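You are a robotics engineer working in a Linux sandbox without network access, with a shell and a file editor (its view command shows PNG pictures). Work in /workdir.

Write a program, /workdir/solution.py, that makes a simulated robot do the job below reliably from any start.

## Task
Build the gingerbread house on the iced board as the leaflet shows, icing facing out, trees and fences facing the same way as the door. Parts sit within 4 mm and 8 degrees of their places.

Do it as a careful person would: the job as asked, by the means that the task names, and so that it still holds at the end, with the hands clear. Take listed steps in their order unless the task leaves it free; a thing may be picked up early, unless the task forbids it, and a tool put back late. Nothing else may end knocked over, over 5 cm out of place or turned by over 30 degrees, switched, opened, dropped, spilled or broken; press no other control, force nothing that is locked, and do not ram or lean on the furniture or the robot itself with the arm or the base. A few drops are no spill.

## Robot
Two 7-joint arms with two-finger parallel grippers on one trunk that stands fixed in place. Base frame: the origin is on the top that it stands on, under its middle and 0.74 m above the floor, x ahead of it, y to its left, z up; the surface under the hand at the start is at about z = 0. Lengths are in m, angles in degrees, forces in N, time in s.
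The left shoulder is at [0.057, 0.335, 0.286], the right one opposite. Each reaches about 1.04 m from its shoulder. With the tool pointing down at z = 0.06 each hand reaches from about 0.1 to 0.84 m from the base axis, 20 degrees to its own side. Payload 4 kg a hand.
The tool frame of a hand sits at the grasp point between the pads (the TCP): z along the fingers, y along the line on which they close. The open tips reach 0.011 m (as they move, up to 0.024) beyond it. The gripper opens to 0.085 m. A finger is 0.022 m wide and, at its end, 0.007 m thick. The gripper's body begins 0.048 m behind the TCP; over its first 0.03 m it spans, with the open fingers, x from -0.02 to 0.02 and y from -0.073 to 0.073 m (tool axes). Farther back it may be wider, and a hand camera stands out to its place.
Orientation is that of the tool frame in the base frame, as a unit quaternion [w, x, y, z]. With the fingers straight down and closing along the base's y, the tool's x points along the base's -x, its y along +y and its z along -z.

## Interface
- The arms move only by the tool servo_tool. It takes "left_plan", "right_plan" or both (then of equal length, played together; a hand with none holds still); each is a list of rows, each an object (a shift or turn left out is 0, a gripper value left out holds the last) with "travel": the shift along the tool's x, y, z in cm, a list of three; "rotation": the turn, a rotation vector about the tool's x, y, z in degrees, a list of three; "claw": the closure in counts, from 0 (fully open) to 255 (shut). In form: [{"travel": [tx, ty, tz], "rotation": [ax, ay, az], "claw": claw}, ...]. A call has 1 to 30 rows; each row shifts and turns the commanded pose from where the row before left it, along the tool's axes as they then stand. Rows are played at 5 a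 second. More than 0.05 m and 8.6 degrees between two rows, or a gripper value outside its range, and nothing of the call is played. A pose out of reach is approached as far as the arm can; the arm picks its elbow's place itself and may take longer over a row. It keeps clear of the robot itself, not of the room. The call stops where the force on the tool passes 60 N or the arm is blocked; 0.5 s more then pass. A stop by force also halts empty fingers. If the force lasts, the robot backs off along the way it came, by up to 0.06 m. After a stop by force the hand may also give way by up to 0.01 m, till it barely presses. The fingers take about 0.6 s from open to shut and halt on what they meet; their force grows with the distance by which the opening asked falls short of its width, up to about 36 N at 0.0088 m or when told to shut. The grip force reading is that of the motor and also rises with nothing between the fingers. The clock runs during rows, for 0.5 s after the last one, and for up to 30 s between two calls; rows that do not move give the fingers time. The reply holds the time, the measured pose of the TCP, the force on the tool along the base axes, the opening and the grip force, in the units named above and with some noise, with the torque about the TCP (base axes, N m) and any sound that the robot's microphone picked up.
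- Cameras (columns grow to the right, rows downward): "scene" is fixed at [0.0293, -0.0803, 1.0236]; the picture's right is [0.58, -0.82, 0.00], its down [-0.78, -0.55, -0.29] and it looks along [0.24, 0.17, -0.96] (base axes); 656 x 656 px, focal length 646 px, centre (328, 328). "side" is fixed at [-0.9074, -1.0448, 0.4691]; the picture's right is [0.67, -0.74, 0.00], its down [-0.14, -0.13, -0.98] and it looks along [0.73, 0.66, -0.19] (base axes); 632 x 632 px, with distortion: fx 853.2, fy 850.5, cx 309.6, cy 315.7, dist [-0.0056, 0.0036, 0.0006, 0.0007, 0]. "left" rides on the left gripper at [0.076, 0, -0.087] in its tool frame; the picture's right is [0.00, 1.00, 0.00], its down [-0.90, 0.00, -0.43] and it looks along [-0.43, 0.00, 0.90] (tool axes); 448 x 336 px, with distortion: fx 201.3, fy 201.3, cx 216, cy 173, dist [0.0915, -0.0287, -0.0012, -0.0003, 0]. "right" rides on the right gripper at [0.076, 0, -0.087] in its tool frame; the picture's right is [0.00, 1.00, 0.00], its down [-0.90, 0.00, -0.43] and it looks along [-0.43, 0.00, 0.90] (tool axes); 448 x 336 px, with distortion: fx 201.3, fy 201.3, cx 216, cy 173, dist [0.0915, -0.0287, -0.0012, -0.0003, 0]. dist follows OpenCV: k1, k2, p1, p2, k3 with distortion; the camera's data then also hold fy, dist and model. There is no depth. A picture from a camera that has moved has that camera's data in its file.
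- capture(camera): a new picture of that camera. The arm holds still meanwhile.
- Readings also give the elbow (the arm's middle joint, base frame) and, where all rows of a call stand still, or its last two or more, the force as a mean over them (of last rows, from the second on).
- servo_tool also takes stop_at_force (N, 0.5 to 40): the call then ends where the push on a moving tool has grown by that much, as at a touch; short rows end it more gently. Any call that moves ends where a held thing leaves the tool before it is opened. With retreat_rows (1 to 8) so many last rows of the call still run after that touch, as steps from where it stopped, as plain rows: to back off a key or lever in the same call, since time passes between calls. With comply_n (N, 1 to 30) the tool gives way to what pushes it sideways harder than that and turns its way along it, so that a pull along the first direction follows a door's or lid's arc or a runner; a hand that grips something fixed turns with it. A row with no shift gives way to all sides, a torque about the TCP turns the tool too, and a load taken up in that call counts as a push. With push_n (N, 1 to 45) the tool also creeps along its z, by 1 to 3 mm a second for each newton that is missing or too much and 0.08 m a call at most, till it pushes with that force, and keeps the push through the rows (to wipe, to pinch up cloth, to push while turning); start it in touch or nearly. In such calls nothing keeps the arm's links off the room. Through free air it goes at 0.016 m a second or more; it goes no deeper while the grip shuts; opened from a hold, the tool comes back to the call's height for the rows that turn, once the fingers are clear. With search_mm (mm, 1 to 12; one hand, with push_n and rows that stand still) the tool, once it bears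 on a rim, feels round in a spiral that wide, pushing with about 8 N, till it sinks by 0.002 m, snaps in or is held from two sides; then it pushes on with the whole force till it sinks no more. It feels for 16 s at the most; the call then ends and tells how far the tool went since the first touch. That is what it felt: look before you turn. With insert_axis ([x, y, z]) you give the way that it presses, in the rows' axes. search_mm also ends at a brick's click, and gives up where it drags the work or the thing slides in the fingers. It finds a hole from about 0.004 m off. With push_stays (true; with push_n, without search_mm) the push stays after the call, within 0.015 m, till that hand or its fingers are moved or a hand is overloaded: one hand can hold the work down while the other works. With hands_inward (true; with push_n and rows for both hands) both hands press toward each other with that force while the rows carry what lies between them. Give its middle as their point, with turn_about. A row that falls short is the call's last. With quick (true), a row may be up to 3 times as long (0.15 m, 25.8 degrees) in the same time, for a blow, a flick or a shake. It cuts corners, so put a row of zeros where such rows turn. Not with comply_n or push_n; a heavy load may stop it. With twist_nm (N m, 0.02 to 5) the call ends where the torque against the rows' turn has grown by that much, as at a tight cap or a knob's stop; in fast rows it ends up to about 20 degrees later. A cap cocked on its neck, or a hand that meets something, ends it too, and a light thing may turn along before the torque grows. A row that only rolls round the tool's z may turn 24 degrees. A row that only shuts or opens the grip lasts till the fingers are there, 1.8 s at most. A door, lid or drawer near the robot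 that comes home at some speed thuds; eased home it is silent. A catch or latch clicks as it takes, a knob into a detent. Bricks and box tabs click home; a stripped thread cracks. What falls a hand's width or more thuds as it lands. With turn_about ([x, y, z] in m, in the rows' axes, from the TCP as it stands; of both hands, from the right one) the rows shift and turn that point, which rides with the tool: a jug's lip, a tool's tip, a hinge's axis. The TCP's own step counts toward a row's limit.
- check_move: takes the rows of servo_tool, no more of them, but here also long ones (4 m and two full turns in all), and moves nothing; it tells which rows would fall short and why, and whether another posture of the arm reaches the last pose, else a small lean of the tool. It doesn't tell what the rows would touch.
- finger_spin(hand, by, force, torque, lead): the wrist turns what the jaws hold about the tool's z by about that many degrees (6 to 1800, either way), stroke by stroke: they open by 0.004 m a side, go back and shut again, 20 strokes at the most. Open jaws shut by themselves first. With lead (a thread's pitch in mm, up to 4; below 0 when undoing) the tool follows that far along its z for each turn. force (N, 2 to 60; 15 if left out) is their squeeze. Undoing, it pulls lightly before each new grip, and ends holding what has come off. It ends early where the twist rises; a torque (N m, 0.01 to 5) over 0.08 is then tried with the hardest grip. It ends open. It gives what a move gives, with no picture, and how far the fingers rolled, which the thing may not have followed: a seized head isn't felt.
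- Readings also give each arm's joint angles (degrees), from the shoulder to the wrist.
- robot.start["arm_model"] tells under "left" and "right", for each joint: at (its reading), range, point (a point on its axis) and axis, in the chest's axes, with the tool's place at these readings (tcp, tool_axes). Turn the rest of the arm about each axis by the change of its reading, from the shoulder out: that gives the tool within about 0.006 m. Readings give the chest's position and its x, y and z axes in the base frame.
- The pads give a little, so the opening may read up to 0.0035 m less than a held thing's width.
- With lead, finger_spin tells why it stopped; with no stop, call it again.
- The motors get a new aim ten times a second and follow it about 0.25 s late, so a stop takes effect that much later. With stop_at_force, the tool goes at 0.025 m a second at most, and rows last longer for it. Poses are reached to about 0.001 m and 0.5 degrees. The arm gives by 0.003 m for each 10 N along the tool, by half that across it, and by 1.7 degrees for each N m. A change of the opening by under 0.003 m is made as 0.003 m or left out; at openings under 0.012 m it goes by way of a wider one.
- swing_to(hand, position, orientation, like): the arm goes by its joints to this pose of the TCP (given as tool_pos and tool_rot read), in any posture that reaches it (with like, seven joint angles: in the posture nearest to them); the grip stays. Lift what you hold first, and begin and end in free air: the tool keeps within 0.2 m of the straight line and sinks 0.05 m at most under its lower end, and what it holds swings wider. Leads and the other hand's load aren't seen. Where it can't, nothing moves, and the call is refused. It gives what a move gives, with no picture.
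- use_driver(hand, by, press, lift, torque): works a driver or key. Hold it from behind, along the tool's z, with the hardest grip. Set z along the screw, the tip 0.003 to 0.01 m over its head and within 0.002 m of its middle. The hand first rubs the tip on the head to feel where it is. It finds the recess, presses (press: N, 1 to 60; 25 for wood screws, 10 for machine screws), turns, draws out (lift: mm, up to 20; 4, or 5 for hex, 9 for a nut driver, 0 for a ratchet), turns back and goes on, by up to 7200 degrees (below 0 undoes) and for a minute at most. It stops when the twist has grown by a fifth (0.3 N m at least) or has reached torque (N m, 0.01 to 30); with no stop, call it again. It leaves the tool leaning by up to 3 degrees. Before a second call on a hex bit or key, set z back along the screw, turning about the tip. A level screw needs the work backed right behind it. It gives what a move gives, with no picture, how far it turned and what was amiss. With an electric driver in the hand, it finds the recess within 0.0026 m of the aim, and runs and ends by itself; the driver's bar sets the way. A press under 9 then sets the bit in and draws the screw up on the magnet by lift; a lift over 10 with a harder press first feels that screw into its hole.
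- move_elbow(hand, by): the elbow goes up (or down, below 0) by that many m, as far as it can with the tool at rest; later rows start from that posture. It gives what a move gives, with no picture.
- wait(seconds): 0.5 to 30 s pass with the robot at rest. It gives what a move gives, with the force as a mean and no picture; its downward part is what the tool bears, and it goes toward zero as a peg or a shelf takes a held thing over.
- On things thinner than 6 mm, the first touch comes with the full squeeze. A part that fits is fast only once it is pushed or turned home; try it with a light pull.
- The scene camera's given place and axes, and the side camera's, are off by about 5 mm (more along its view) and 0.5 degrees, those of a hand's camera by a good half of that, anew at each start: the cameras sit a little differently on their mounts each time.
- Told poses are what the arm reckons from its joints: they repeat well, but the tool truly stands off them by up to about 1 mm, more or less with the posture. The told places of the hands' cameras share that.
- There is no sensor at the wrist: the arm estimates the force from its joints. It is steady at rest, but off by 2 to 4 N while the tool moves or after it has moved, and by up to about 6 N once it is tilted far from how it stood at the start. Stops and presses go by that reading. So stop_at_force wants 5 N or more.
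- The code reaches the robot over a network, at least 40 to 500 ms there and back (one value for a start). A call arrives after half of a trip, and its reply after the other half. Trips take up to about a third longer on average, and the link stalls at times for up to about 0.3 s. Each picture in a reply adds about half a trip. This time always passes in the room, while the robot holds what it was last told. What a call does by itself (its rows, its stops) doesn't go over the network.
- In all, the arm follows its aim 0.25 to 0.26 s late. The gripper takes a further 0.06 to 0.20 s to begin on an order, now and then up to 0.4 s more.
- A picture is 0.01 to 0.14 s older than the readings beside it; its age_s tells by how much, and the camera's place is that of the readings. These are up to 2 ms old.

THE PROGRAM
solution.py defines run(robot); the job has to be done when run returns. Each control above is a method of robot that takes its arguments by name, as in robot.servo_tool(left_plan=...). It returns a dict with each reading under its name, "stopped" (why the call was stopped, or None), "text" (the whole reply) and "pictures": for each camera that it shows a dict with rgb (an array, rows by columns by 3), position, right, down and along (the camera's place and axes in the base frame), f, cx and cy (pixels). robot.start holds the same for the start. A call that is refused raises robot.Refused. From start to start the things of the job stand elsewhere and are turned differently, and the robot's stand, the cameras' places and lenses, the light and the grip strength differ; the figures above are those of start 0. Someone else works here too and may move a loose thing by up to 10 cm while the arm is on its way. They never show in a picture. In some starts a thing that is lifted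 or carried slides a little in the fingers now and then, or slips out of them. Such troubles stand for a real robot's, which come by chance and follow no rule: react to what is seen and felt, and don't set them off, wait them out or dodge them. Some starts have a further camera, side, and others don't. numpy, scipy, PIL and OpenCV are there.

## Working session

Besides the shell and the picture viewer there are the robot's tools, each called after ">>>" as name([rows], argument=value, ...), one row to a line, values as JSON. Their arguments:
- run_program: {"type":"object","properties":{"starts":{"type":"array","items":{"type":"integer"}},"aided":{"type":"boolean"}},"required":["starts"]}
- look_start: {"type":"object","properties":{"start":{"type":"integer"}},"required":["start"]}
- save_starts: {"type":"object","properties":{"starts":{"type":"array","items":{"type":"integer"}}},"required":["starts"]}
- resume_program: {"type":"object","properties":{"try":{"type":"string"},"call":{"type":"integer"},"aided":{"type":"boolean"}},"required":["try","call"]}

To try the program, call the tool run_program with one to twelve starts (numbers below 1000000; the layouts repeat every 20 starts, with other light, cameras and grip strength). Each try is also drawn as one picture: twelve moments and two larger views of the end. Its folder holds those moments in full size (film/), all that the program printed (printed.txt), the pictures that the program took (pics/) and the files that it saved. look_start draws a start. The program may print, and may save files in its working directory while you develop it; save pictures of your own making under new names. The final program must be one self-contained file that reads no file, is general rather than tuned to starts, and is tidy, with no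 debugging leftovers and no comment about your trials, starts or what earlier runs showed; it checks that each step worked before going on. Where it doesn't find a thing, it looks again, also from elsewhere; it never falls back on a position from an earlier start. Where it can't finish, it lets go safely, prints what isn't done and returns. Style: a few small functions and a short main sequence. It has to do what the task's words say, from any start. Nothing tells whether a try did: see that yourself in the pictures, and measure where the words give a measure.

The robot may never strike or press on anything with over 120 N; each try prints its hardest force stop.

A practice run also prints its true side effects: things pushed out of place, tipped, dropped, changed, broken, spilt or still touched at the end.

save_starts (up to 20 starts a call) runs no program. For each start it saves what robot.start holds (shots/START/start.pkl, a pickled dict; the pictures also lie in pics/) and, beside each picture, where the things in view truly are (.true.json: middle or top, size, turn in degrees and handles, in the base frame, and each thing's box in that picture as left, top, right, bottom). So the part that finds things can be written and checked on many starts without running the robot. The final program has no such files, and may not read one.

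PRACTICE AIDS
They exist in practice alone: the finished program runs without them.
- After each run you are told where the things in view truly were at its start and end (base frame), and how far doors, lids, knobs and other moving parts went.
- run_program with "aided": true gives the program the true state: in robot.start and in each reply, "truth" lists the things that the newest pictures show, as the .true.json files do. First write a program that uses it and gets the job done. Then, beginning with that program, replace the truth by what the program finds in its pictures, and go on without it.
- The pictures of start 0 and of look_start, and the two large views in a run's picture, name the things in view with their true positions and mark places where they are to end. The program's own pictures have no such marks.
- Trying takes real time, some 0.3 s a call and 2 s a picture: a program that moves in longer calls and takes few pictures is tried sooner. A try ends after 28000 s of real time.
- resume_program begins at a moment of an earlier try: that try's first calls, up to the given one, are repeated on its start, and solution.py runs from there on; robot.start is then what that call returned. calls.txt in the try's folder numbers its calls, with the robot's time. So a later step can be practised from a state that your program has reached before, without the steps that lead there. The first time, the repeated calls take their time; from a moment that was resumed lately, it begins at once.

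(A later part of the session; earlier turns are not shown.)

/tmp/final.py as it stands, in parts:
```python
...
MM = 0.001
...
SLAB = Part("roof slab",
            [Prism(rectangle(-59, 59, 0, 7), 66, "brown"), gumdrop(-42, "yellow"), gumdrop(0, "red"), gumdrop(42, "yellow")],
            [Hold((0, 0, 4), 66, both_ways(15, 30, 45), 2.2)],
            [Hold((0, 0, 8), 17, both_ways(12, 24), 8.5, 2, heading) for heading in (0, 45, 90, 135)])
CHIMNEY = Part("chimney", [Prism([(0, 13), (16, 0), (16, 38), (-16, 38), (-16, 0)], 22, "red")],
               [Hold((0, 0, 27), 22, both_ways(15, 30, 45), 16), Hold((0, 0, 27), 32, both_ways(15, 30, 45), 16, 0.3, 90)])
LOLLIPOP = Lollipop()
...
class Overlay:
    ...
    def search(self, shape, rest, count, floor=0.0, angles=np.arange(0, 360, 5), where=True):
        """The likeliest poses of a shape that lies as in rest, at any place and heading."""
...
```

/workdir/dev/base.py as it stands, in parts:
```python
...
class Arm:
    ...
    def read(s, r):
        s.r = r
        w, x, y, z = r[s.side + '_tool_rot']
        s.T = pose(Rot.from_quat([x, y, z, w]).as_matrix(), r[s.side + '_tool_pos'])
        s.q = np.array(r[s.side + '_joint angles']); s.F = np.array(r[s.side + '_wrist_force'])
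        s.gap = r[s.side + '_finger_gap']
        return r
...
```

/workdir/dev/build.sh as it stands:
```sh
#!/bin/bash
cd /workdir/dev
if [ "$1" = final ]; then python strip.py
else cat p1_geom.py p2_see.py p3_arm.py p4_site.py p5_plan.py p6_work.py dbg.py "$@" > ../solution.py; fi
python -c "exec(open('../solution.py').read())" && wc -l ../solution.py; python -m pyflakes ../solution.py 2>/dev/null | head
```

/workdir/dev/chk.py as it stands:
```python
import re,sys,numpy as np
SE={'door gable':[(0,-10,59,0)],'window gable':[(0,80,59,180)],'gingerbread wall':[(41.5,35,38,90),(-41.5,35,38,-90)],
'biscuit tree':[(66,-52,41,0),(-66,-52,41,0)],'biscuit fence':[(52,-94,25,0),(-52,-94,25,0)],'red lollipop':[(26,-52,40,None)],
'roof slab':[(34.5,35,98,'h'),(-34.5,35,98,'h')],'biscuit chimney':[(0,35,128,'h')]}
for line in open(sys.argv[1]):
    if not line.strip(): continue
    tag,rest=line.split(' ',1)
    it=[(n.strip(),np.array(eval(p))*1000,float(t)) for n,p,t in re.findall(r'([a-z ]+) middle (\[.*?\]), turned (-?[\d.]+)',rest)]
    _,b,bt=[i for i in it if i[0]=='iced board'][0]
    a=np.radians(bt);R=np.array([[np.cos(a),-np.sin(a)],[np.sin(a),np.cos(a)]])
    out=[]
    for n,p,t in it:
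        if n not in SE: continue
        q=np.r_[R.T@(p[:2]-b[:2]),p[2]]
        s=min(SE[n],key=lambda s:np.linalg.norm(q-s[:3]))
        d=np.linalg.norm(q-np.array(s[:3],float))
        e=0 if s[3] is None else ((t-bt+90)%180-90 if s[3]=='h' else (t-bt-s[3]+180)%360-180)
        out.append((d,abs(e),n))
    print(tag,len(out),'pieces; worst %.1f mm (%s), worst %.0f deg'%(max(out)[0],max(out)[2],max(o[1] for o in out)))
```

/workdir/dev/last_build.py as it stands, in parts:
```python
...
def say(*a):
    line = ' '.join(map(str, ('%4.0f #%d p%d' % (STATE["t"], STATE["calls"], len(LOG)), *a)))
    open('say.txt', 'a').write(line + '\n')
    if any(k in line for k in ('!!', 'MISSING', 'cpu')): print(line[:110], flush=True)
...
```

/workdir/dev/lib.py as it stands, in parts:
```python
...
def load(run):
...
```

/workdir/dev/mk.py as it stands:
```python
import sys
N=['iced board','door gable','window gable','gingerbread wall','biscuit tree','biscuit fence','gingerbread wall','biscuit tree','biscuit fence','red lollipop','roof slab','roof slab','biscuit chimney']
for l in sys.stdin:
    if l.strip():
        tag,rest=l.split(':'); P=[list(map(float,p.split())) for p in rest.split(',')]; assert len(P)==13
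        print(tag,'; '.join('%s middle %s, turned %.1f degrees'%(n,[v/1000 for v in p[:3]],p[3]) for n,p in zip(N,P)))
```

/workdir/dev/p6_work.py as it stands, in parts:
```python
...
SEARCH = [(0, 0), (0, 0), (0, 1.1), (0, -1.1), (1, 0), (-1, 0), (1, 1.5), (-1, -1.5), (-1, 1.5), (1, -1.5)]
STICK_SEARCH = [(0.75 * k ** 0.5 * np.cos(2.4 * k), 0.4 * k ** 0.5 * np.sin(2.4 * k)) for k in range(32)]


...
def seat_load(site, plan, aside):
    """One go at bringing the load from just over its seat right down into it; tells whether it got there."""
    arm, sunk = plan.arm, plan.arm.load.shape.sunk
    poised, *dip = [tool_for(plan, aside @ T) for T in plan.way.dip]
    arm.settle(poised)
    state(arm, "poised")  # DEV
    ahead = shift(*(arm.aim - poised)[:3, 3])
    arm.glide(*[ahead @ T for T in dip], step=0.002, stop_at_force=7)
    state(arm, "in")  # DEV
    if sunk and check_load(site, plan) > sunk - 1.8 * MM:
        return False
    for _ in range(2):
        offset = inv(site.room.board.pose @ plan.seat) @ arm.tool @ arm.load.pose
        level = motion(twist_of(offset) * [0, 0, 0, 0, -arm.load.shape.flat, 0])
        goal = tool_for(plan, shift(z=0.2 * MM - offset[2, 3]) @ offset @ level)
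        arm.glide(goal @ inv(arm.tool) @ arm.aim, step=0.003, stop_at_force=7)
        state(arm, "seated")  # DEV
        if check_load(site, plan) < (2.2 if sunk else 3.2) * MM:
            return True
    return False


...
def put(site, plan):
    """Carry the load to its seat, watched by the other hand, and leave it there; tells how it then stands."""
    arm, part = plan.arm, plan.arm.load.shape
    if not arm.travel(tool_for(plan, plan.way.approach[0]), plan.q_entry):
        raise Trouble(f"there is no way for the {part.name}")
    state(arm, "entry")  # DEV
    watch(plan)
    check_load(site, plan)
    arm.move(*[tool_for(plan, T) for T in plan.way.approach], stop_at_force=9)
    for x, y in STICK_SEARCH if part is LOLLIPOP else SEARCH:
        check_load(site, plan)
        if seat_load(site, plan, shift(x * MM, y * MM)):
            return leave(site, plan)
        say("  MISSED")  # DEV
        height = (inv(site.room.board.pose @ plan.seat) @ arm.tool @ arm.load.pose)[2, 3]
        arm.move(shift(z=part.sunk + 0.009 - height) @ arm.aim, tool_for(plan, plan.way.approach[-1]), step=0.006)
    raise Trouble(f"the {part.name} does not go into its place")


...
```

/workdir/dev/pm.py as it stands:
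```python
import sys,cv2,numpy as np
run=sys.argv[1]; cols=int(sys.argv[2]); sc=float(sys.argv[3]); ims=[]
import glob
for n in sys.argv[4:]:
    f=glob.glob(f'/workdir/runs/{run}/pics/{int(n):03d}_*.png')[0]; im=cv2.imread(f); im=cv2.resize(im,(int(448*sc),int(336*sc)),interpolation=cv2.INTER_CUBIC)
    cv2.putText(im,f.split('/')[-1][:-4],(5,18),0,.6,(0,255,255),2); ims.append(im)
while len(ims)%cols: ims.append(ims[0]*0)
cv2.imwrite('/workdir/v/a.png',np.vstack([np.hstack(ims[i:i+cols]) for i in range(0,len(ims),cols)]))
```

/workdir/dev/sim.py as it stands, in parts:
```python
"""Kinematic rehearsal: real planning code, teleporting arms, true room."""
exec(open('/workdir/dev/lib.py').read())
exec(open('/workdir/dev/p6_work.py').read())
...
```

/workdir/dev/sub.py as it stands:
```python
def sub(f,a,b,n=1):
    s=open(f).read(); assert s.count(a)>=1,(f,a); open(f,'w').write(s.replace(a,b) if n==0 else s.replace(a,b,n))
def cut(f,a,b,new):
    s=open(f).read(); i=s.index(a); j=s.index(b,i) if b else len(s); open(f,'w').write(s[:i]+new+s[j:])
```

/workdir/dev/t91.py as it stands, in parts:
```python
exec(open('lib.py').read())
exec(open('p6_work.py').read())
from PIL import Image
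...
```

View /workdir/v/a.png

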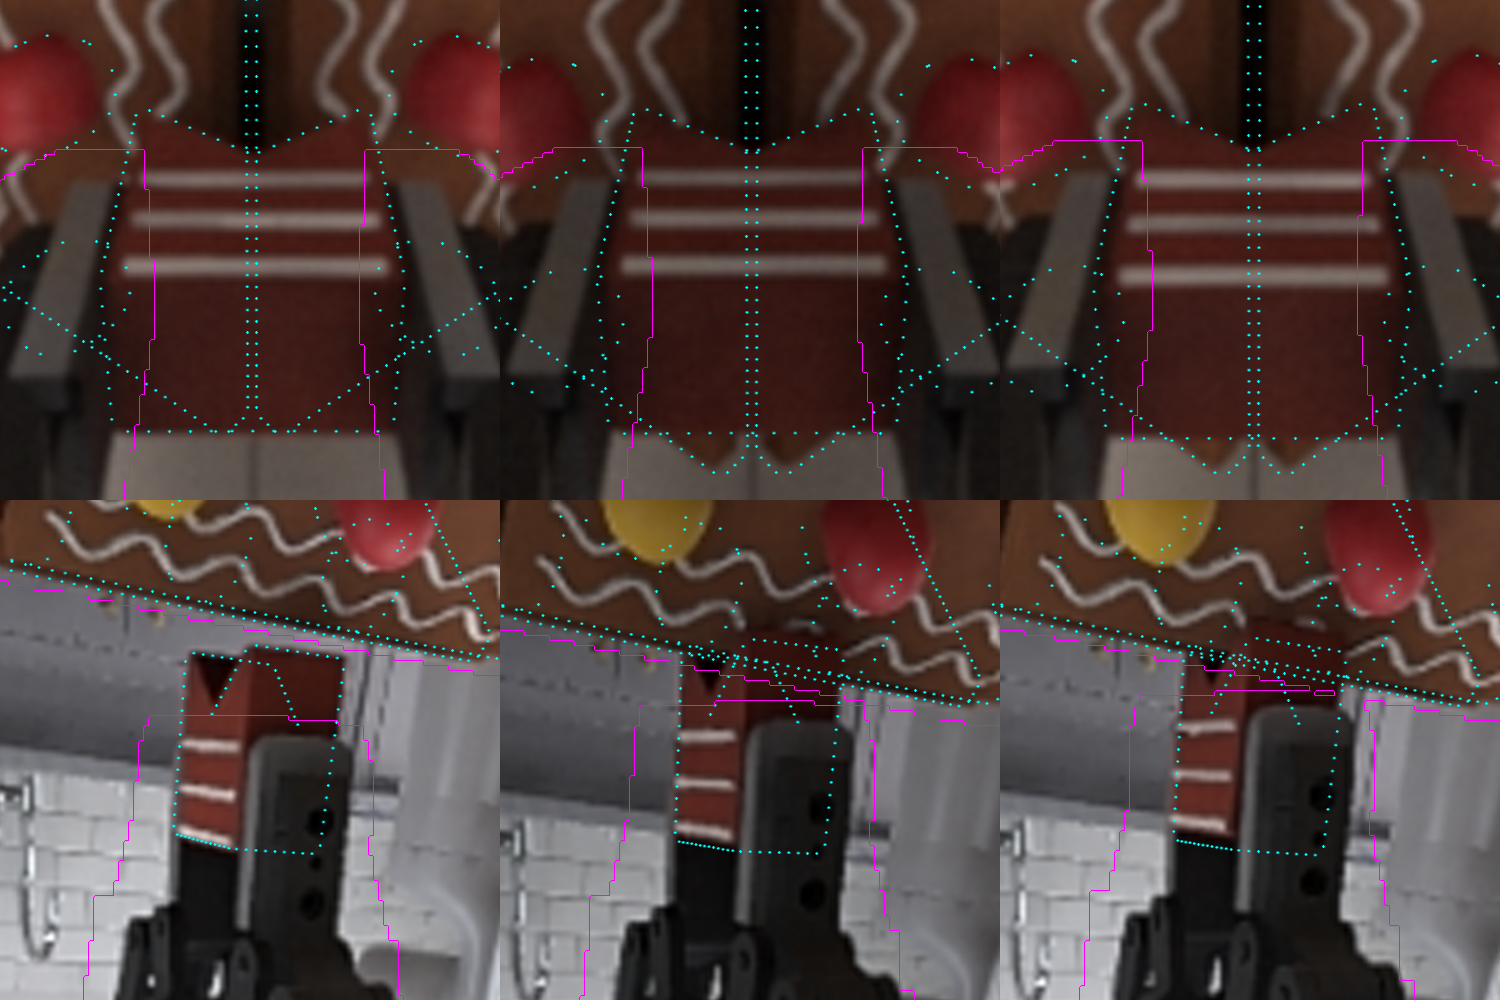

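```bash
cd /workdir/dev; cat > /tmp/e.py <<'EOF'
import sys; sys.path.insert(0,'/workdir/dev')
from sub import *
sub('p6_work.py','''STICK_SEARCH = [(0.75 * k ** 0.5 * np.cos(2.4 * k), 0.4 * k ** 0.5 * np.sin(2.4 * k)) for k in range(32)]
''','''SEARCHES = {LOLLIPOP: [(0.75 * k ** 0.5 * np.cos(2.4 * k), 0.4 * k ** 0.5 * np.sin(2.4 * k)) for k in range(32)],
            SLAB: SEARCH[:3], CHIMNEY: SEARCH[:1]}
''')
sub('p6_work.py','''STICK_SEARCH if part is LOLLIPOP else SEARCH:''','''SEARCHES.get(part, SEARCH):''')
sub('p6_work.py','''    """One go at bringing the load from just over its seat right down into it; tells whether it got there."""
''','''    """One go at bringing the load from just over its seat right down into it; tells whether it got there.

    The chimney is judged loosely, as the fingers hide most of it and it settles on the ridge by itself.
    """
''')
sub('p6_work.py','''(2.2 if sunk else 3.2) * MM:''','''{SLAB: 3.2, CHIMNEY: 6.5}.get(arm.load.shape, 2.2) * MM:''')
EOF
python /tmp/e.py; cat > t92.py <<'EOF'
import glob,re,collections,sys
for d in sorted(sum((glob.glob(f'/workdir/runs/{p}*') for p in sys.argv[1:]),[])):
    try: L=open(d+'/say.txt').read().splitlines()
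    except: continue
    step=None; C=collections.OrderedDict()
    for l in L:
        if 'STEP' in l: step=l.split('STEP ')[1]
        ev=None
        for k in ('MISSED','TROUBLE','AMISS','REFUSED','ADRIFT','MISSING','regripped','watch doubt'):
            if k in l: ev=k+(':'+l.split(k)[1].strip()[:45] if k in('TROUBLE','AMISS') else '')
        if '!!' in l and not ev: ev='!!'+('heard '+l.split('heard:')[1][:8] if 'heard' in l else 'reach' if 'out of reach' in l else 'force' if not (step and 'slab' in step) else '')
        m=re.search(r'pinch ([\d.]+)',l)
        if m and float(m.group(1))>.0011: ev='deep'
        m=re.search(r'PLACED (.*?) ([\d.]+) mm ([\d.]+) deg',l)
        if m and (2.5<float(m.group(2))<20 or 4<float(m.group(3))<20 and float(m.group(2))<20): ev='placed %s %s/%s'%m.groups()
        m=re.search(r'\[(in|seated)\].*F=\[(.*?)\]',l)
        if m and max(abs(float(x)) for x in m.group(2).split(','))>6: ev='F>6'
        if ev and ev!='!!': C[(step,ev)]=C.get((step,ev),0)+1
    print(d[-12:],'; '.join('%s %s x%d'%(*k,v) for k,v in C.items()))
EOF
python t92.py 06[5-9] 07 081
```

```text
070_start121 right roof slab placed right roof slab 1.5/4.5 x2; left fence MISSED x5; left fence F>6 x1
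070_start137 lollipop !!force x2; lollipop MISSED x1
070_start138 lollipop REFUSED x1
070_start141 
070_start155 lollipop !!force x1; lollipop TROUBLE:the fingers met something beside the lollipop x1; right fence REFUSED x1
070_start157 lollipop MISSED x1; right fence placed door gable 3.1/5.1 x1
073_start121 None placed lollipop 2.7/5.0 x2; None TROUBLE:no hand can take the lollipop x6; None TROUBLE:no hand can take the tree x6; None placed lollipop 2.6/5.2 x2; None placed right roof slab 1.5/4.5 x1
074_start121 None !!force x1; None MISSED x1; None regripped x44; None REFUSED x1; None placed right roof slab 1.5/4.5 x1
075_start122 lollipop TROUBLE:dropped by the test x1; lollipop !!force x1; lollipop REFUSED x5
075_start124 lollipop !!force x1; lollipop TROUBLE:dropped by the test x1; lollipop MISSING x5; lollipop TROUBLE:no lollipop is to be found x5
075_start128 lollipop TROUBLE:dropped by the test x1; lollipop MISSING x5; lollipop TROUBLE:no lollipop is to be found x5
075_start130 chimney placed chimney 0.6/4.5 x2; lollipop TROUBLE:dropped by the test x1; lollipop MISSING x5; lollipop TROUBLE:no lollipop is to be found x5; lollipop placed chimney 0.6/4.5 x1
075_start133 lollipop TROUBLE:dropped by the test x1; right fence placed right roof slab 2.6/0.7 x2; right fence placed door gable 1.9/4.6 x1
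075_start135 lollipop !!force x4; lollipop TROUBLE:the fingers met something beside the lollipop x1; lollipop TROUBLE:dropped by the test x1; lollipop MISSED x3
075_start139 lollipop TROUBLE:dropped by the test x1; lollipop regripped x1; right fence placed chimney 0.7/4.9 x2
075_start161 lollipop TROUBLE:dropped by the test x1; lollipop MISSING x1; lollipop TROUBLE:no lollipop is to be found x1; lollipop REFUSED x1; right fence AMISS:['right roof slab', 'chimney'] [] x3; right fence MISSING x6; right fence placed right roof slab 2.9/4.0 x1
076_start124 lollipop TROUBLE:dropped by the test x1
076_start126 lollipop TROUBLE:dropped by the test x1; lollipop regripped x1; right fence placed door gable 3.4/5.7 x1
076_start127 lollipop TROUBLE:dropped by the test x1; right fence placed door gable 3.0/5.2 x1
076_start128 lollipop TROUBLE:dropped by the test x1; lollipop REFUSED x1; lollipop MISSED x2; left fence TROUBLE:no hand can get a close look x2
076_start130 lollipop TROUBLE:dropped by the test x1; right fence placed chimney 1.0/5.2 x2; right fence placed door gable 3.0/5.3 x1
076_start132 lollipop !!force x41; lollipop TROUBLE:the fingers missed the lollipop x1; lollipop TROUBLE:dropped by the test x1; lollipop F>6 x9; lollipop MISSED x32; lollipop TROUBLE:the lollipop does not go into its place x1; lollipop REFUSED x1
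076_start134 left wall F>6 x1; left wall MISSED x1; left wall !!force x1; left wall TROUBLE:the right arm was stopped: stopped in row 1 ( x1; left tree placed left tree 2.6/2.6 x2; lollipop TROUBLE:dropped by the test x1; lollipop regripped x1
076_start161 lollipop TROUBLE:dropped by the test x1
081_start186 left wall !!reach x1
081_start188 right fence placed door gable 2.9/4.7 x1
081_start189 lollipop REFUSED x1; right fence placed door gable 2.3/4.6 x1
081_start190 chimney MISSED x4; chimney placed chimney 2.7/0.5 x2; lollipop regripped x1; right fence placed chimney 4.1/0.6 x1; right fence AMISS:[] ['chimney'] x1
081_start191 left wall !!force x1; left wall MISSED x1; right fence placed right roof slab 2.6/0.8 x2
081_start192 lollipop regripped x1
081_start193 left roof slab TROUBLE:the roof slab is not where it was x1; lollipop TROUBLE:the lollipop does not stay in its place x1; right fence placed right roof slab 2.6/0.7 x2
081_start194 lollipop !!heard  thud, t x1; lollipop TROUBLE:the left arm was stopped: stopped (left hand) x1; lollipop REFUSED x4
```

```bash
cd /workdir/dev; ./build.sh final; python unused.py; grep -n "SEARCH" ../solution.py; cp ../solution.py final_v9.py; mkdir -p old/088; cp p?_*.py dbg.py old/088/; OMP_NUM_THREADS=1 timeout 500 python sim.py 5:4,6,9 | tail -3
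```

```text
2001 ../solution.py
long plans 29
unused def run
unused local rim eye
attrs set, never read []
undefined []
2001 lines; over 130: 0 over 120: 38 max 130
1670:SEARCH = [(0, 0), (0, 0), (0, 1.1), (0, -1.1), (1, 0), (-1, 0), (1, 1.5), (-1, -1.5), (-1, 1.5), (1, -1.5)]
1671:SEARCHES = {LOLLIPOP: [(0.75 * k ** 0.5 * np.cos(2.4 * k), 0.4 * k ** 0.5 * np.sin(2.4 * k)) for k in range(32)],
1672:            SLAB: SEARCH[:3], CHIMNEY: SEARCH[:1]}
1839:    for x, y in SEARCHES.get(part, SEARCH):
 5 ga:- ga:- wa:- wa:- ro:r2.4 ro:- ch:l0.4 tr:- tr:- lo:r4.5 fe:- fe:- park [True, np.True_] 17s
```

>>> run_program(starts=[225,210,211,212,213,214,215,216])

```text
start 225: the program ran to its end; ended at 1403 s after 762 calls; force stops 0; side effects: none; picture: runs/088_start225/film.png
truly, at the start (base frame, m): iced board middle [0.365, -0.03, 0.009], turned -90.0 degrees; door gable middle [0.462, 0.175, 0.059], turned -92.0 degrees; window gable middle [0.467, 0.315, 0.059], turned -92.0 degrees; gingerbread wall middle [0.407, 0.317, 0.038], turned -92.0 degrees; biscuit tree middle [0.34, -0.177, 0.041], turned -59.0 degrees; biscuit fence middle [0.303, -0.232, 0.025], turned -59.0 degrees; gingerbread wall middle [0.402, 0.177, 0.038], turned -92.0 degrees; biscuit tree middle [0.379, -0.242, 0.041], turned -59.0 degrees; biscuit fence middle [0.355, -0.318, 0.025], turned -59.0 degrees; red lollipop middle [0.488, -0.24, 0.008], turned -14.0 degrees; roof slab middle [0.142, 0.198, 0.012], turned 145.0 degrees; roof slab middle [0.284, 0.14, 0.012], turned -91.0 degrees; biscuit chimney middle [0.196, -0.148, 0.019], turned -137.0 degrees; biscuit rack middle [0.435, 0.246, 0.009], turned -92.0 degrees; gingerbread leaflet middle [0.629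, -0.03, 0.133], turned -90.0 degrees; biscuit rack middle [0.354, -0.26, 0.009], turned -59.0 degrees
truly, at the end (base frame, m): iced board middle [0.365, -0.03, 0.009], turned -90.0 degrees; door gable middle [0.355, -0.029, 0.059], turned -90.0 degrees; window gable middle [0.445, -0.03, 0.059], turned 90.0 degrees; gingerbread wall middle [0.4, -0.071, 0.038], turned 0.0 degrees; biscuit tree middle [0.313, 0.037, 0.041], turned -90.0 degrees; biscuit fence middle [0.271, 0.023, 0.025], turned -90.0 degrees; gingerbread wall middle [0.401, 0.012, 0.038], turned 180.0 degrees; biscuit tree middle [0.313, -0.096, 0.041], turned -90.0 degrees; biscuit fence middle [0.271, -0.081, 0.025], turned -90.0 degrees; red lollipop middle [0.313, -0.056, 0.04], turned 60.0 degrees; roof slab middle [0.4, -0.064, 0.098], turned -90.0 degrees; roof slab middle [0.4, 0.005, 0.098], turned -91.0 degrees; biscuit chimney middle [0.4, -0.03, 0.128], turned -91.0 degrees; piston rod middle [0.275, -0.54, 0.05], turned -90.0 degrees; star disc middle [0.275, -0.468, 0.033], turned -90.0 degrees; parts holder middle [0.275, -0.5, 0.016], turned -90.0 degrees
The house is built.

start 210: the program ran to its end; ended at 1561 s after 795 calls; force stops 0; side effects: none; picture: runs/088_start210/film.png
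truly, at the start (base frame, m): iced board middle [0.404, 0.02, 0.009], turned -90.0 degrees; door gable middle [0.453, 0.206, 0.059], turned -91.0 degrees; window gable middle [0.456, 0.346, 0.059], turned -91.0 degrees; gingerbread wall middle [0.396, 0.347, 0.038], turned -91.0 degrees; biscuit tree middle [0.405, -0.135, 0.041], turned -104.0 degrees; biscuit fence middle [0.34, -0.148, 0.025], turned -104.0 degrees; gingerbread wall middle [0.393, 0.207, 0.038], turned -91.0 degrees; biscuit tree middle [0.386, -0.209, 0.041], turned -104.0 degrees; biscuit fence middle [0.315, -0.245, 0.025], turned -104.0 degrees; red lollipop middle [0.35, -0.358, 0.008], turned -11.0 degrees; roof slab middle [0.226, 0.352, 0.012], turned -136.0 degrees; roof slab middle [0.134, 0.179, 0.012], turned -106.0 degrees; biscuit chimney middle [0.475, -0.339, 0.019], turned 5.0 degrees; biscuit rack middle [0.424, 0.276, 0.009], turned -91.0 degrees; chilled dough log middle [0.415, -0.4, 0.04], turned -90.0 degrees; biscuit rack middle [0.357, -0.204, 0.009], turned -104.0 degrees
truly, at the end (base frame, m): iced board middle [0.404, 0.02, 0.009], turned -90.0 degrees; door gable middle [0.394, 0.021, 0.059], turned -90.0 degrees; window gable middle [0.484, 0.02, 0.059], turned 90.0 degrees; gingerbread wall middle [0.438, -0.021, 0.038], turned 0.0 degrees; biscuit tree middle [0.351, 0.086, 0.041], turned -90.0 degrees; biscuit fence middle [0.309, 0.073, 0.025], turned -90.0 degrees; gingerbread wall middle [0.439, 0.062, 0.038], turned -180.0 degrees; biscuit tree middle [0.352, -0.046, 0.041], turned -90.0 degrees; biscuit fence middle [0.31, -0.031, 0.025], turned -90.0 degrees; red lollipop middle [0.352, -0.006, 0.04], turned 59.0 degrees; roof slab middle [0.439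, -0.014, 0.098], turned -90.0 degrees; roof slab middle [0.439, 0.055, 0.098], turned 90.0 degrees; biscuit chimney middle [0.439, 0.02, 0.128], turned 90.0 degrees; piston rod middle [0.275, -0.49, 0.05], turned -90.0 degrees; white piston middle [0.275, -0.73, 0.014], turned -90.0 degrees; press foot middle [0.365, -0.62, 0.013], turned -90.0 degrees
The house is built.

start 211: the program ran to its end; ended at 1429 s after 719 calls; force stops 0; side effects: none; picture: runs/088_start211/film.png
truly, at the start (base frame, m): iced board middle [0.335, 0.025, 0.009], turned -94.0 degrees; door gable middle [0.446, 0.223, 0.059], turned -99.0 degrees; window gable middle [0.468, 0.362, 0.059], turned -99.0 degrees; gingerbread wall middle [0.409, 0.371, 0.038], turned -99.0 degrees; biscuit tree middle [0.329, -0.149, 0.041], turned -87.0 degrees; biscuit fence middle [0.271, -0.181, 0.025], turned -87.0 degrees; gingerbread wall middle [0.387, 0.233, 0.038], turned -99.0 degrees; biscuit tree middle [0.333, -0.225, 0.041], turned -87.0 degrees; biscuit fence middle [0.277, -0.281, 0.025], turned -87.0 degrees; red lollipop middle [0.421, -0.211, 0.008], turned -136.0 degrees; roof slab middle [0.26, 0.366, 0.012], turned 78.0 degrees; roof slab middle [0.238, 0.244, 0.012], turned -113.0 degrees; biscuit chimney middle [0.103, -0.048, 0.019], turned -30.0 degrees; biscuit rack middle [0.428, 0.297, 0.009], turned -99.0 degrees; gingerbread leaflet middle [0.616, 0.04, 0.133], turned -91.0 degrees; biscuit rack middle [0.304, -0.229, 0.009], turned -87.0 degrees
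truly, at the end (base frame, m): iced board middle [0.335, 0.025, 0.009], turned -94.0 degrees; door gable middle [0.324, 0.026, 0.059], turned -94.0 degrees; window gable middle [0.415, 0.019, 0.059], turned 86.0 degrees; gingerbread wall middle [0.368, -0.019, 0.038], turned -4.0 degrees; biscuit tree middle [0.287, 0.094, 0.041], turned -94.0 degrees; biscuit fence middle [0.244, 0.084, 0.025], turned -94.0 degrees; gingerbread wall middle [0.372, 0.064, 0.038], turned 176.0 degrees; biscuit tree middle [0.278, -0.038, 0.041], turned -94.0 degrees; biscuit fence middle [0.237, -0.02, 0.025], turned -94.0 degrees; red lollipop middle [0.281, 0.002, 0.04], turned 56.0 degrees; roof slab middle [0.367, -0.012, 0.098], turned -94.0 degrees; roof slab middle [0.372, 0.057, 0.098], turned -94.0 degrees; biscuit chimney middle [0.371, 0.023, 0.128], turned -94.0 degrees; piston rod middle [0.275, -0.49, 0.05], turned -90.0 degrees; white piston middle [0.275, -0.73, 0.014], turned -90.0 degrees; press foot middle [0.365, -0.62, 0.013], turned -90.0 degrees
The house is built.

start 212: the program ran to its end; ended at 1518 s after 755 calls; force stops 0; side effects: none; picture: runs/088_start212/film.png
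truly, at the start (base frame, m): iced board middle [0.29, 0.116, 0.009], turned -85.0 degrees; door gable middle [0.41, 0.31, 0.059], turned -90.0 degrees; window gable middle [0.41, 0.45, 0.059], turned -90.0 degrees; gingerbread wall middle [0.35, 0.45, 0.038], turned -90.0 degrees; biscuit tree middle [0.295, -0.061, 0.041], turned -100.0 degrees; biscuit fence middle [0.231, -0.079, 0.025], turned -100.0 degrees; gingerbread wall middle [0.35, 0.31, 0.038], turned -90.0 degrees; biscuit tree middle [0.282, -0.136, 0.041], turned -100.0 degrees; biscuit fence middle [0.214, -0.177, 0.025], turned -100.0 degrees; red lollipop middle [0.091, -0.003, 0.008], turned -165.0 degrees; roof slab middle [0.084, 0.474, 0.012], turned 154.0 degrees; roof slab middle [0.251, 0.278, 0.012], turned -85.0 degrees; biscuit chimney middle [0.137, -0.137, 0.019], turned 9.0 degrees; gingerbread leaflet middle [0.553, 0.067, 0.133], turned -90.0 degrees; biscuit rack middle [0.38, 0.38, 0.009], turned -90.0 degrees; biscuit rack middle [0.252, -0.133, 0.009], turned -100.0 degrees
truly, at the end (base frame, m): iced board middle [0.29, 0.115, 0.009], turned -85.0 degrees; door gable middle [0.28, 0.115, 0.059], turned -85.0 degrees; window gable middle [0.37, 0.123, 0.059], turned 95.0 degrees; gingerbread wall middle [0.329, 0.077, 0.038], turned 6.0 degrees; biscuit tree middle [0.232, 0.177, 0.041], turned -85.0 degrees; biscuit fence middle [0.192, 0.159, 0.025], turned -85.0 degrees; gingerbread wall middle [0.321, 0.16, 0.038], turned -175.0 degrees; biscuit tree middle [0.245, 0.045, 0.041], turned -85.0 degrees; biscuit fence middle [0.201, 0.056, 0.025], turned -85.0 degrees; red lollipop middle [0.241, 0.084, 0.04], turned 71.0 degrees; roof slab middle [0.328, 0.085,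 0.098], turned -85.0 degrees; roof slab middle [0.321, 0.153, 0.098], turned -85.0 degrees; biscuit chimney middle [0.325, 0.119, 0.128], turned 95.0 degrees; white piston middle [0.225, -0.63, 0.014], turned -90.0 degrees; press foot middle [0.315, -0.52, 0.013], turned -90.0 degrees; black cross handle middle [0.395, -0.68, 0.008], turned -90.0 degrees
lollipop: the fingers missed the lollipop
The house is built.

start 213: the program ran to its end; ended at 1519 s after 765 calls; force stops 0; side effects: none; picture: runs/088_start213/film.png
truly, at the start (base frame, m): iced board middle [0.333, -0.031, 0.009], turned -85.0 degrees; door gable middle [0.474, 0.164, 0.059], turned -95.0 degrees; window gable middle [0.485, 0.304, 0.059], turned -95.0 degrees; gingerbread wall middle [0.425, 0.309, 0.038], turned -95.0 degrees; biscuit tree middle [0.432, -0.224, 0.041], turned -83.0 degrees; biscuit fence middle [0.376, -0.259, 0.025], turned -83.0 degrees; gingerbread wall middle [0.414, 0.169, 0.038], turned -95.0 degrees; biscuit tree middle [0.442, -0.299, 0.041], turned -83.0 degrees; biscuit fence middle [0.389, -0.358, 0.025], turned -83.0 degrees; red lollipop middle [0.175, -0.178, 0.008], turned -103.0 degrees; roof slab middle [0.301, 0.328, 0.012], turned 115.0 degrees; roof slab middle [0.274, 0.176, 0.012], turned -111.0 degrees; biscuit chimney middle [0.21, -0.35, 0.019], turned 93.0 degrees; biscuit rack middle [0.449, 0.237, 0.009], turned -95.0 degrees; biscuit rack middle [0.412, -0.305, 0.009], turned -83.0 degrees; gingerbread leaflet middle [0.629, -0.03, 0.133], turned -90.0 degrees
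truly, at the end (base frame, m): iced board middle [0.333, -0.031, 0.009], turned -85.0 degrees; door gable middle [0.323, -0.031, 0.059], turned -85.0 degrees; window gable middle [0.413, -0.024, 0.059], turned 95.0 degrees; gingerbread wall middle [0.372, -0.069, 0.038], turned 5.0 degrees; biscuit tree middle [0.276, 0.031, 0.041], turned -85.0 degrees; biscuit fence middle [0.235, 0.014, 0.025], turned -85.0 degrees; gingerbread wall middle [0.365, 0.014, 0.038], turned -175.0 degrees; biscuit tree middle [0.287, -0.101, 0.041], turned -85.0 degrees; biscuit fence middle [0.244, -0.09, 0.025], turned -85.0 degrees; red lollipop middle [0.284, -0.061, 0.04], turned 50.0 degrees; roof slab middle [0.372, -0.062, 0.098], turned -85.0 degrees; roof slab middle [0.365, 0.006, 0.098], turned -85.0 degrees; biscuit chimney middle [0.368, -0.028, 0.128], turned 95.0 degrees; piston rod middle [0.275, -0.54, 0.05], turned -90.0 degrees; star disc middle [0.275, -0.468, 0.033], turned -90.0 degrees; parts holder middle [0.275, -0.5, 0.016], turned -90.0 degrees
door gable: no door gable is to be found
The house is built.

start 214: the program ran to its end; ended at 1592 s after 711 calls; force stops 0; side effects: none; picture: runs/088_start214/film.png
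truly, at the start (base frame, m): iced board middle [0.326, 0.03, 0.009], turned -91.0 degrees; door gable middle [0.429, 0.234, 0.059], turned -86.0 degrees; window gable middle [0.418, 0.374, 0.059], turned -86.0 degrees; gingerbread wall middle [0.358, 0.369, 0.038], turned -86.0 degrees; biscuit tree middle [0.359, -0.165, 0.041], turned -91.0 degrees; biscuit fence middle [0.298, -0.193, 0.025], turned -91.0 degrees; gingerbread wall middle [0.369, 0.23, 0.038], turned -86.0 degrees; biscuit tree middle [0.358, -0.241, 0.041], turned -91.0 degrees; biscuit fence middle [0.297, -0.293, 0.025], turned -91.0 degrees; red lollipop middle [0.101, -0.151, 0.008], turned -95.0 degrees; roof slab middle [0.215, 0.366, 0.012], turned -98.0 degrees; roof slab middle [0.154, 0.215, 0.012], turned -84.0 degrees; biscuit chimney middle [0.12, 0.089, 0.019], turned 106.0 degrees; gingerbread leaflet middle [0.577, -0.068, 0.133], turned -91.0 degrees; biscuit rack middle [0.393, 0.302, 0.009], turned -86.0 degrees; biscuit rack middle [0.328, -0.243, 0.009], turned -91.0 degrees
truly, at the end (base frame, m): iced board middle [0.326, 0.029, 0.009], turned -91.0 degrees; door gable middle [0.315, 0.029, 0.059], turned -92.0 degrees; window gable middle [0.406, 0.027, 0.059], turned 89.0 degrees; gingerbread wall middle [0.36, -0.013, 0.038], turned -1.0 degrees; biscuit tree middle [0.275, 0.096, 0.041], turned -91.0 degrees; biscuit fence middle [0.233, 0.083, 0.025], turned -91.0 degrees; gingerbread wall middle [0.361, 0.069, 0.038], turned 179.0 degrees; biscuit tree middle [0.272, -0.036, 0.041], turned -91.0 degrees; biscuit fence middle [0.23, -0.02, 0.025], turned -91.0 degrees; red lollipop middle [0.273, 0.004, 0.04], turned 59.0 degrees; roof slab middle [0.36,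 -0.006, 0.098], turned 88.0 degrees; roof slab middle [0.361, 0.063, 0.098], turned 88.0 degrees; biscuit chimney middle [0.361, 0.028, 0.128], turned 88.0 degrees; piston rod middle [0.225, -0.49, 0.05], turned -90.0 degrees; press foot middle [0.315, -0.62, 0.013], turned -90.0 degrees; white piston middle [0.225, -0.73, 0.014], turned -90.0 degrees
The house is built.

start 215: the program ran to its end; ended at 1555 s after 790 calls; force stops 0; side effects: none; picture: runs/088_start215/film.png
truly, at the start (base frame, m): iced board middle [0.336, -0.081, 0.009], turned -84.0 degrees; door gable middle [0.413, 0.135, 0.059], turned -88.0 degrees; window gable middle [0.408, 0.275, 0.059], turned -88.0 degrees; gingerbread wall middle [0.348, 0.273, 0.038], turned -88.0 degrees; biscuit tree middle [0.363, -0.258, 0.041], turned -86.0 degrees; biscuit fence middle [0.305, -0.29, 0.025], turned -86.0 degrees; gingerbread wall middle [0.353, 0.133, 0.038], turned -88.0 degrees; biscuit tree middle [0.368, -0.334, 0.041], turned -86.0 degrees; biscuit fence middle [0.312, -0.39, 0.025], turned -86.0 degrees; red lollipop middle [0.406, -0.283, 0.008], turned -153.0 degrees; roof slab middle [0.17, 0.221, 0.012], turned -142.0 degrees; roof slab middle [0.149, 0.1, 0.012], turned -95.0 degrees; biscuit chimney middle [0.188, -0.312, 0.019], turned 147.0 degrees; gingerbread leaflet middle [0.579, -0.08, 0.133], turned -90.0 degrees; biscuit rack middle [0.338, -0.338, 0.009], turned -86.0 degrees; chilled dough log middle [0.365, -0.5, 0.04], turned -90.0 degrees
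truly, at the end (base frame, m): iced board middle [0.336, -0.081, 0.009], turned -84.0 degrees; door gable middle [0.326, -0.081, 0.059], turned -85.0 degrees; window gable middle [0.416, -0.074, 0.059], turned 96.0 degrees; gingerbread wall middle [0.374, -0.119, 0.038], turned 6.0 degrees; biscuit tree middle [0.278, -0.02, 0.041], turned -85.0 degrees; biscuit fence middle [0.238, -0.038, 0.025], turned -84.0 degrees; gingerbread wall middle [0.367, -0.036, 0.038], turned -174.0 degrees; biscuit tree middle [0.291, -0.151, 0.041], turned -84.0 degrees; biscuit fence middle [0.248, -0.141, 0.025], turned -84.0 degrees; red lollipop middle [0.287, -0.112, 0.04], turned 132.0 degrees; roof slab middle [0.375, -0.112, 0.098], turned 95.0 degrees; roof slab middle [0.368, -0.043, 0.098], turned -85.0 degrees; biscuit chimney middle [0.371, -0.077, 0.128], turned 95.0 degrees; piston rod middle [0.225, -0.59, 0.05], turned -90.0 degrees; star disc middle [0.225, -0.518, 0.033], turned -90.0 degrees; parts holder middle [0.225, -0.55, 0.016], turned -90.0 degrees
left roof slab: the roof slab is not where it was
lollipop: the fingers do not get round the lollipop
The house is built.

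start 216: the program ran to its end; ended at 1197 s after 689 calls; force stops 0; side effects: none; picture: runs/088_start216/film.png
truly, at the start (base frame, m): iced board middle [0.39, -0.044, 0.009], turned -91.0 degrees; door gable middle [0.454, 0.165, 0.059], turned -92.0 degrees; window gable middle [0.46, 0.305, 0.059], turned -92.0 degrees; gingerbread wall middle [0.4, 0.308, 0.038], turned -92.0 degrees; biscuit tree middle [0.467, -0.194, 0.041], turned -90.0 degrees; biscuit fence middle [0.407, -0.222, 0.025], turned -90.0 degrees; gingerbread wall middle [0.394, 0.168, 0.038], turned -92.0 degrees; biscuit tree middle [0.466, -0.27, 0.041], turned -90.0 degrees; biscuit fence middle [0.406, -0.322, 0.025], turned -90.0 degrees; red lollipop middle [0.313, -0.324, 0.008], turned -138.0 degrees; roof slab middle [0.255, 0.315, 0.012], turned -149.0 degrees; roof slab middle [0.217, 0.149, 0.012], turned -78.0 degrees; biscuit chimney middle [0.195, -0.222, 0.019], turned -53.0 degrees; biscuit rack middle [0.427, 0.237, 0.009], turned -92.0 degrees; biscuit rack middle [0.436, -0.272, 0.009], turned -90.0 degrees; gingerbread leaflet middle [0.627, -0.051, 0.133], turned -89.0 degrees
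truly, at the end (base frame, m): iced board middle [0.39, -0.044, 0.009], turned -91.0 degrees; door gable middle [0.38, -0.043, 0.059], turned -92.0 degrees; window gable middle [0.47, -0.047, 0.059], turned 88.0 degrees; gingerbread wall middle [0.424, -0.086, 0.038], turned -1.0 degrees; biscuit tree middle [0.34, 0.023, 0.041], turned -91.0 degrees; biscuit fence middle [0.298, 0.011, 0.025], turned -91.0 degrees; gingerbread wall middle [0.427, -0.003, 0.038], turned 179.0 degrees; biscuit tree middle [0.337, -0.109, 0.041], turned -91.0 degrees; biscuit fence middle [0.295, -0.093, 0.025], turned -91.0 degrees; red lollipop middle [0.338, -0.069, 0.04], turned 89.0 degrees; roof slab middle [0.425, -0.079, 0.098], turned -92.0 degrees; roof slab middle [0.425, -0.011, 0.098], turned -92.0 degrees; biscuit chimney middle [0.426, -0.045, 0.128], turned -92.0 degrees; piston rod middle [0.275, -0.54, 0.05], turned -90.0 degrees; star disc middle [0.275, -0.468, 0.033], turned -90.0 degrees; parts holder middle [0.275, -0.5, 0.016], turned -90.0 degrees
The house is built.
```

```bash
cd /workdir/dev; python mk.py > ends/088.txt <<'EOF'
225: 365 -30 9 -90, 355 -29 59 -90, 445 -30 59 90, 400 -71 38 0, 313 37 41 -90, 271 23 25 -90, 401 12 38 180, 313 -96 41 -90, 271 -81 25 -90, 313 -56 40 60, 400 -64 98 -90, 400 5 98 -91, 400 -30 128 -91
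210: 404 20 9 -90, 394 21 59 -90, 484 20 59 90, 438 -21 38 0, 351 86 41 -90, 309 73 25 -90, 439 62 38 -180, 352 -46 41 -90, 310 -31 25 -90, 352 -6 40 59, 439 -14 98 -90, 439 55 98 90, 439 20 128 90
211: 335 25 9 -94, 324 26 59 -94, 415 19 59 86, 368 -19 38 -4, 287 94 41 -94, 244 84 25 -94, 372 64 38 176, 278 -38 41 -94, 237 -20 25 -94, 281 2 40 56, 367 -12 98 -94, 372 57 98 -94, 371 23 128 -94
212: 290 115 9 -85, 280 115 59 -85, 370 123 59 95, 329 77 38 6, 232 177 41 -85, 192 159 25 -85, 321 160 38 -175, 245 45 41 -85, 201 56 25 -85, 241 84 40 71, 328 85 98 -85, 321 153 98 -85, 325 119 128 95
213: 333 -31 9 -85, 323 -31 59 -85, 413 -24 59 95, 372 -69 38 5, 276 31 41 -85, 235 14 25 -85, 365 14 38 -175, 287 -101 41 -85, 244 -90 25 -85, 284 -61 40 50, 372 -62 98 -85, 365 6 98 -85, 368 -28 128 95
214: 326 29 9 -91, 315 29 59 -92, 406 27 59 89, 360 -13 38 -1, 275 96 41 -91, 233 83 25 -91, 361 69 38 179, 272 -36 41 -91, 230 -20 25 -91, 273 4 40 59, 360 -6 98 88, 361 63 98 88, 361 28 128 88
215: 336 -81 9 -84, 326 -81 59 -85, 416 -74 59 96, 374 -119 38 6, 278 -20 41 -85, 238 -38 25 -84, 367 -36 38 -174, 291 -151 41 -84, 248 -141 25 -84, 287 -112 40 132, 375 -112 98 95, 368 -43 98 -85, 371 -77 128 95
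216: 390 -44 9 -91, 380 -43 59 -92, 470 -47 59 88, 424 -86 38 -1, 340 23 41 -91, 298 11 25 -91, 427 -3 38 179, 337 -109 41 -91, 295 -93 25 -91, 338 -69 40 89, 425 -79 98 -92, 425 -11 98 -92, 426 -45 128 -92
EOF
python chk.py ends/088.txt; ls ../runs/088_start213/pics | grep png | sed 's/.png//' | sed -n 20,48p | tr '\n' ' '
```

```text
225 12 pieces; worst 1.1 mm (gingerbread wall), worst 1 deg
210 12 pieces; worst 1.4 mm (biscuit fence), worst 0 deg
211 12 pieces; worst 1.2 mm (biscuit chimney), worst 0 deg
212 12 pieces; worst 1.3 mm (roof slab), worst 1 deg
213 12 pieces; worst 1.4 mm (biscuit fence), worst 0 deg
214 12 pieces; worst 1.7 mm (biscuit fence), worst 1 deg
215 12 pieces; worst 1.5 mm (biscuit fence), worst 1 deg
216 12 pieces; worst 1.7 mm (biscuit fence), worst 1 deg
054_right 056_right 059_right 063_left 069_left 073_left 076_left 078_left 080_left 083_left 085_left 090_right 095_right 099_right 102_right 104_right 106_right 109_right 111_scene 116_left 122_left 138_left 139_right 141_left 142_right 148_left 149_right 151_left 152_right 
```

```bash
cd /workdir/dev; python pm.py 088_start213 3 1.1 63 69 116 122 $(ls ../runs/088_start213/pics | grep left.png | sed 's/_left.png//' | sed -n 7,8p)
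```

```text
(no output)
```

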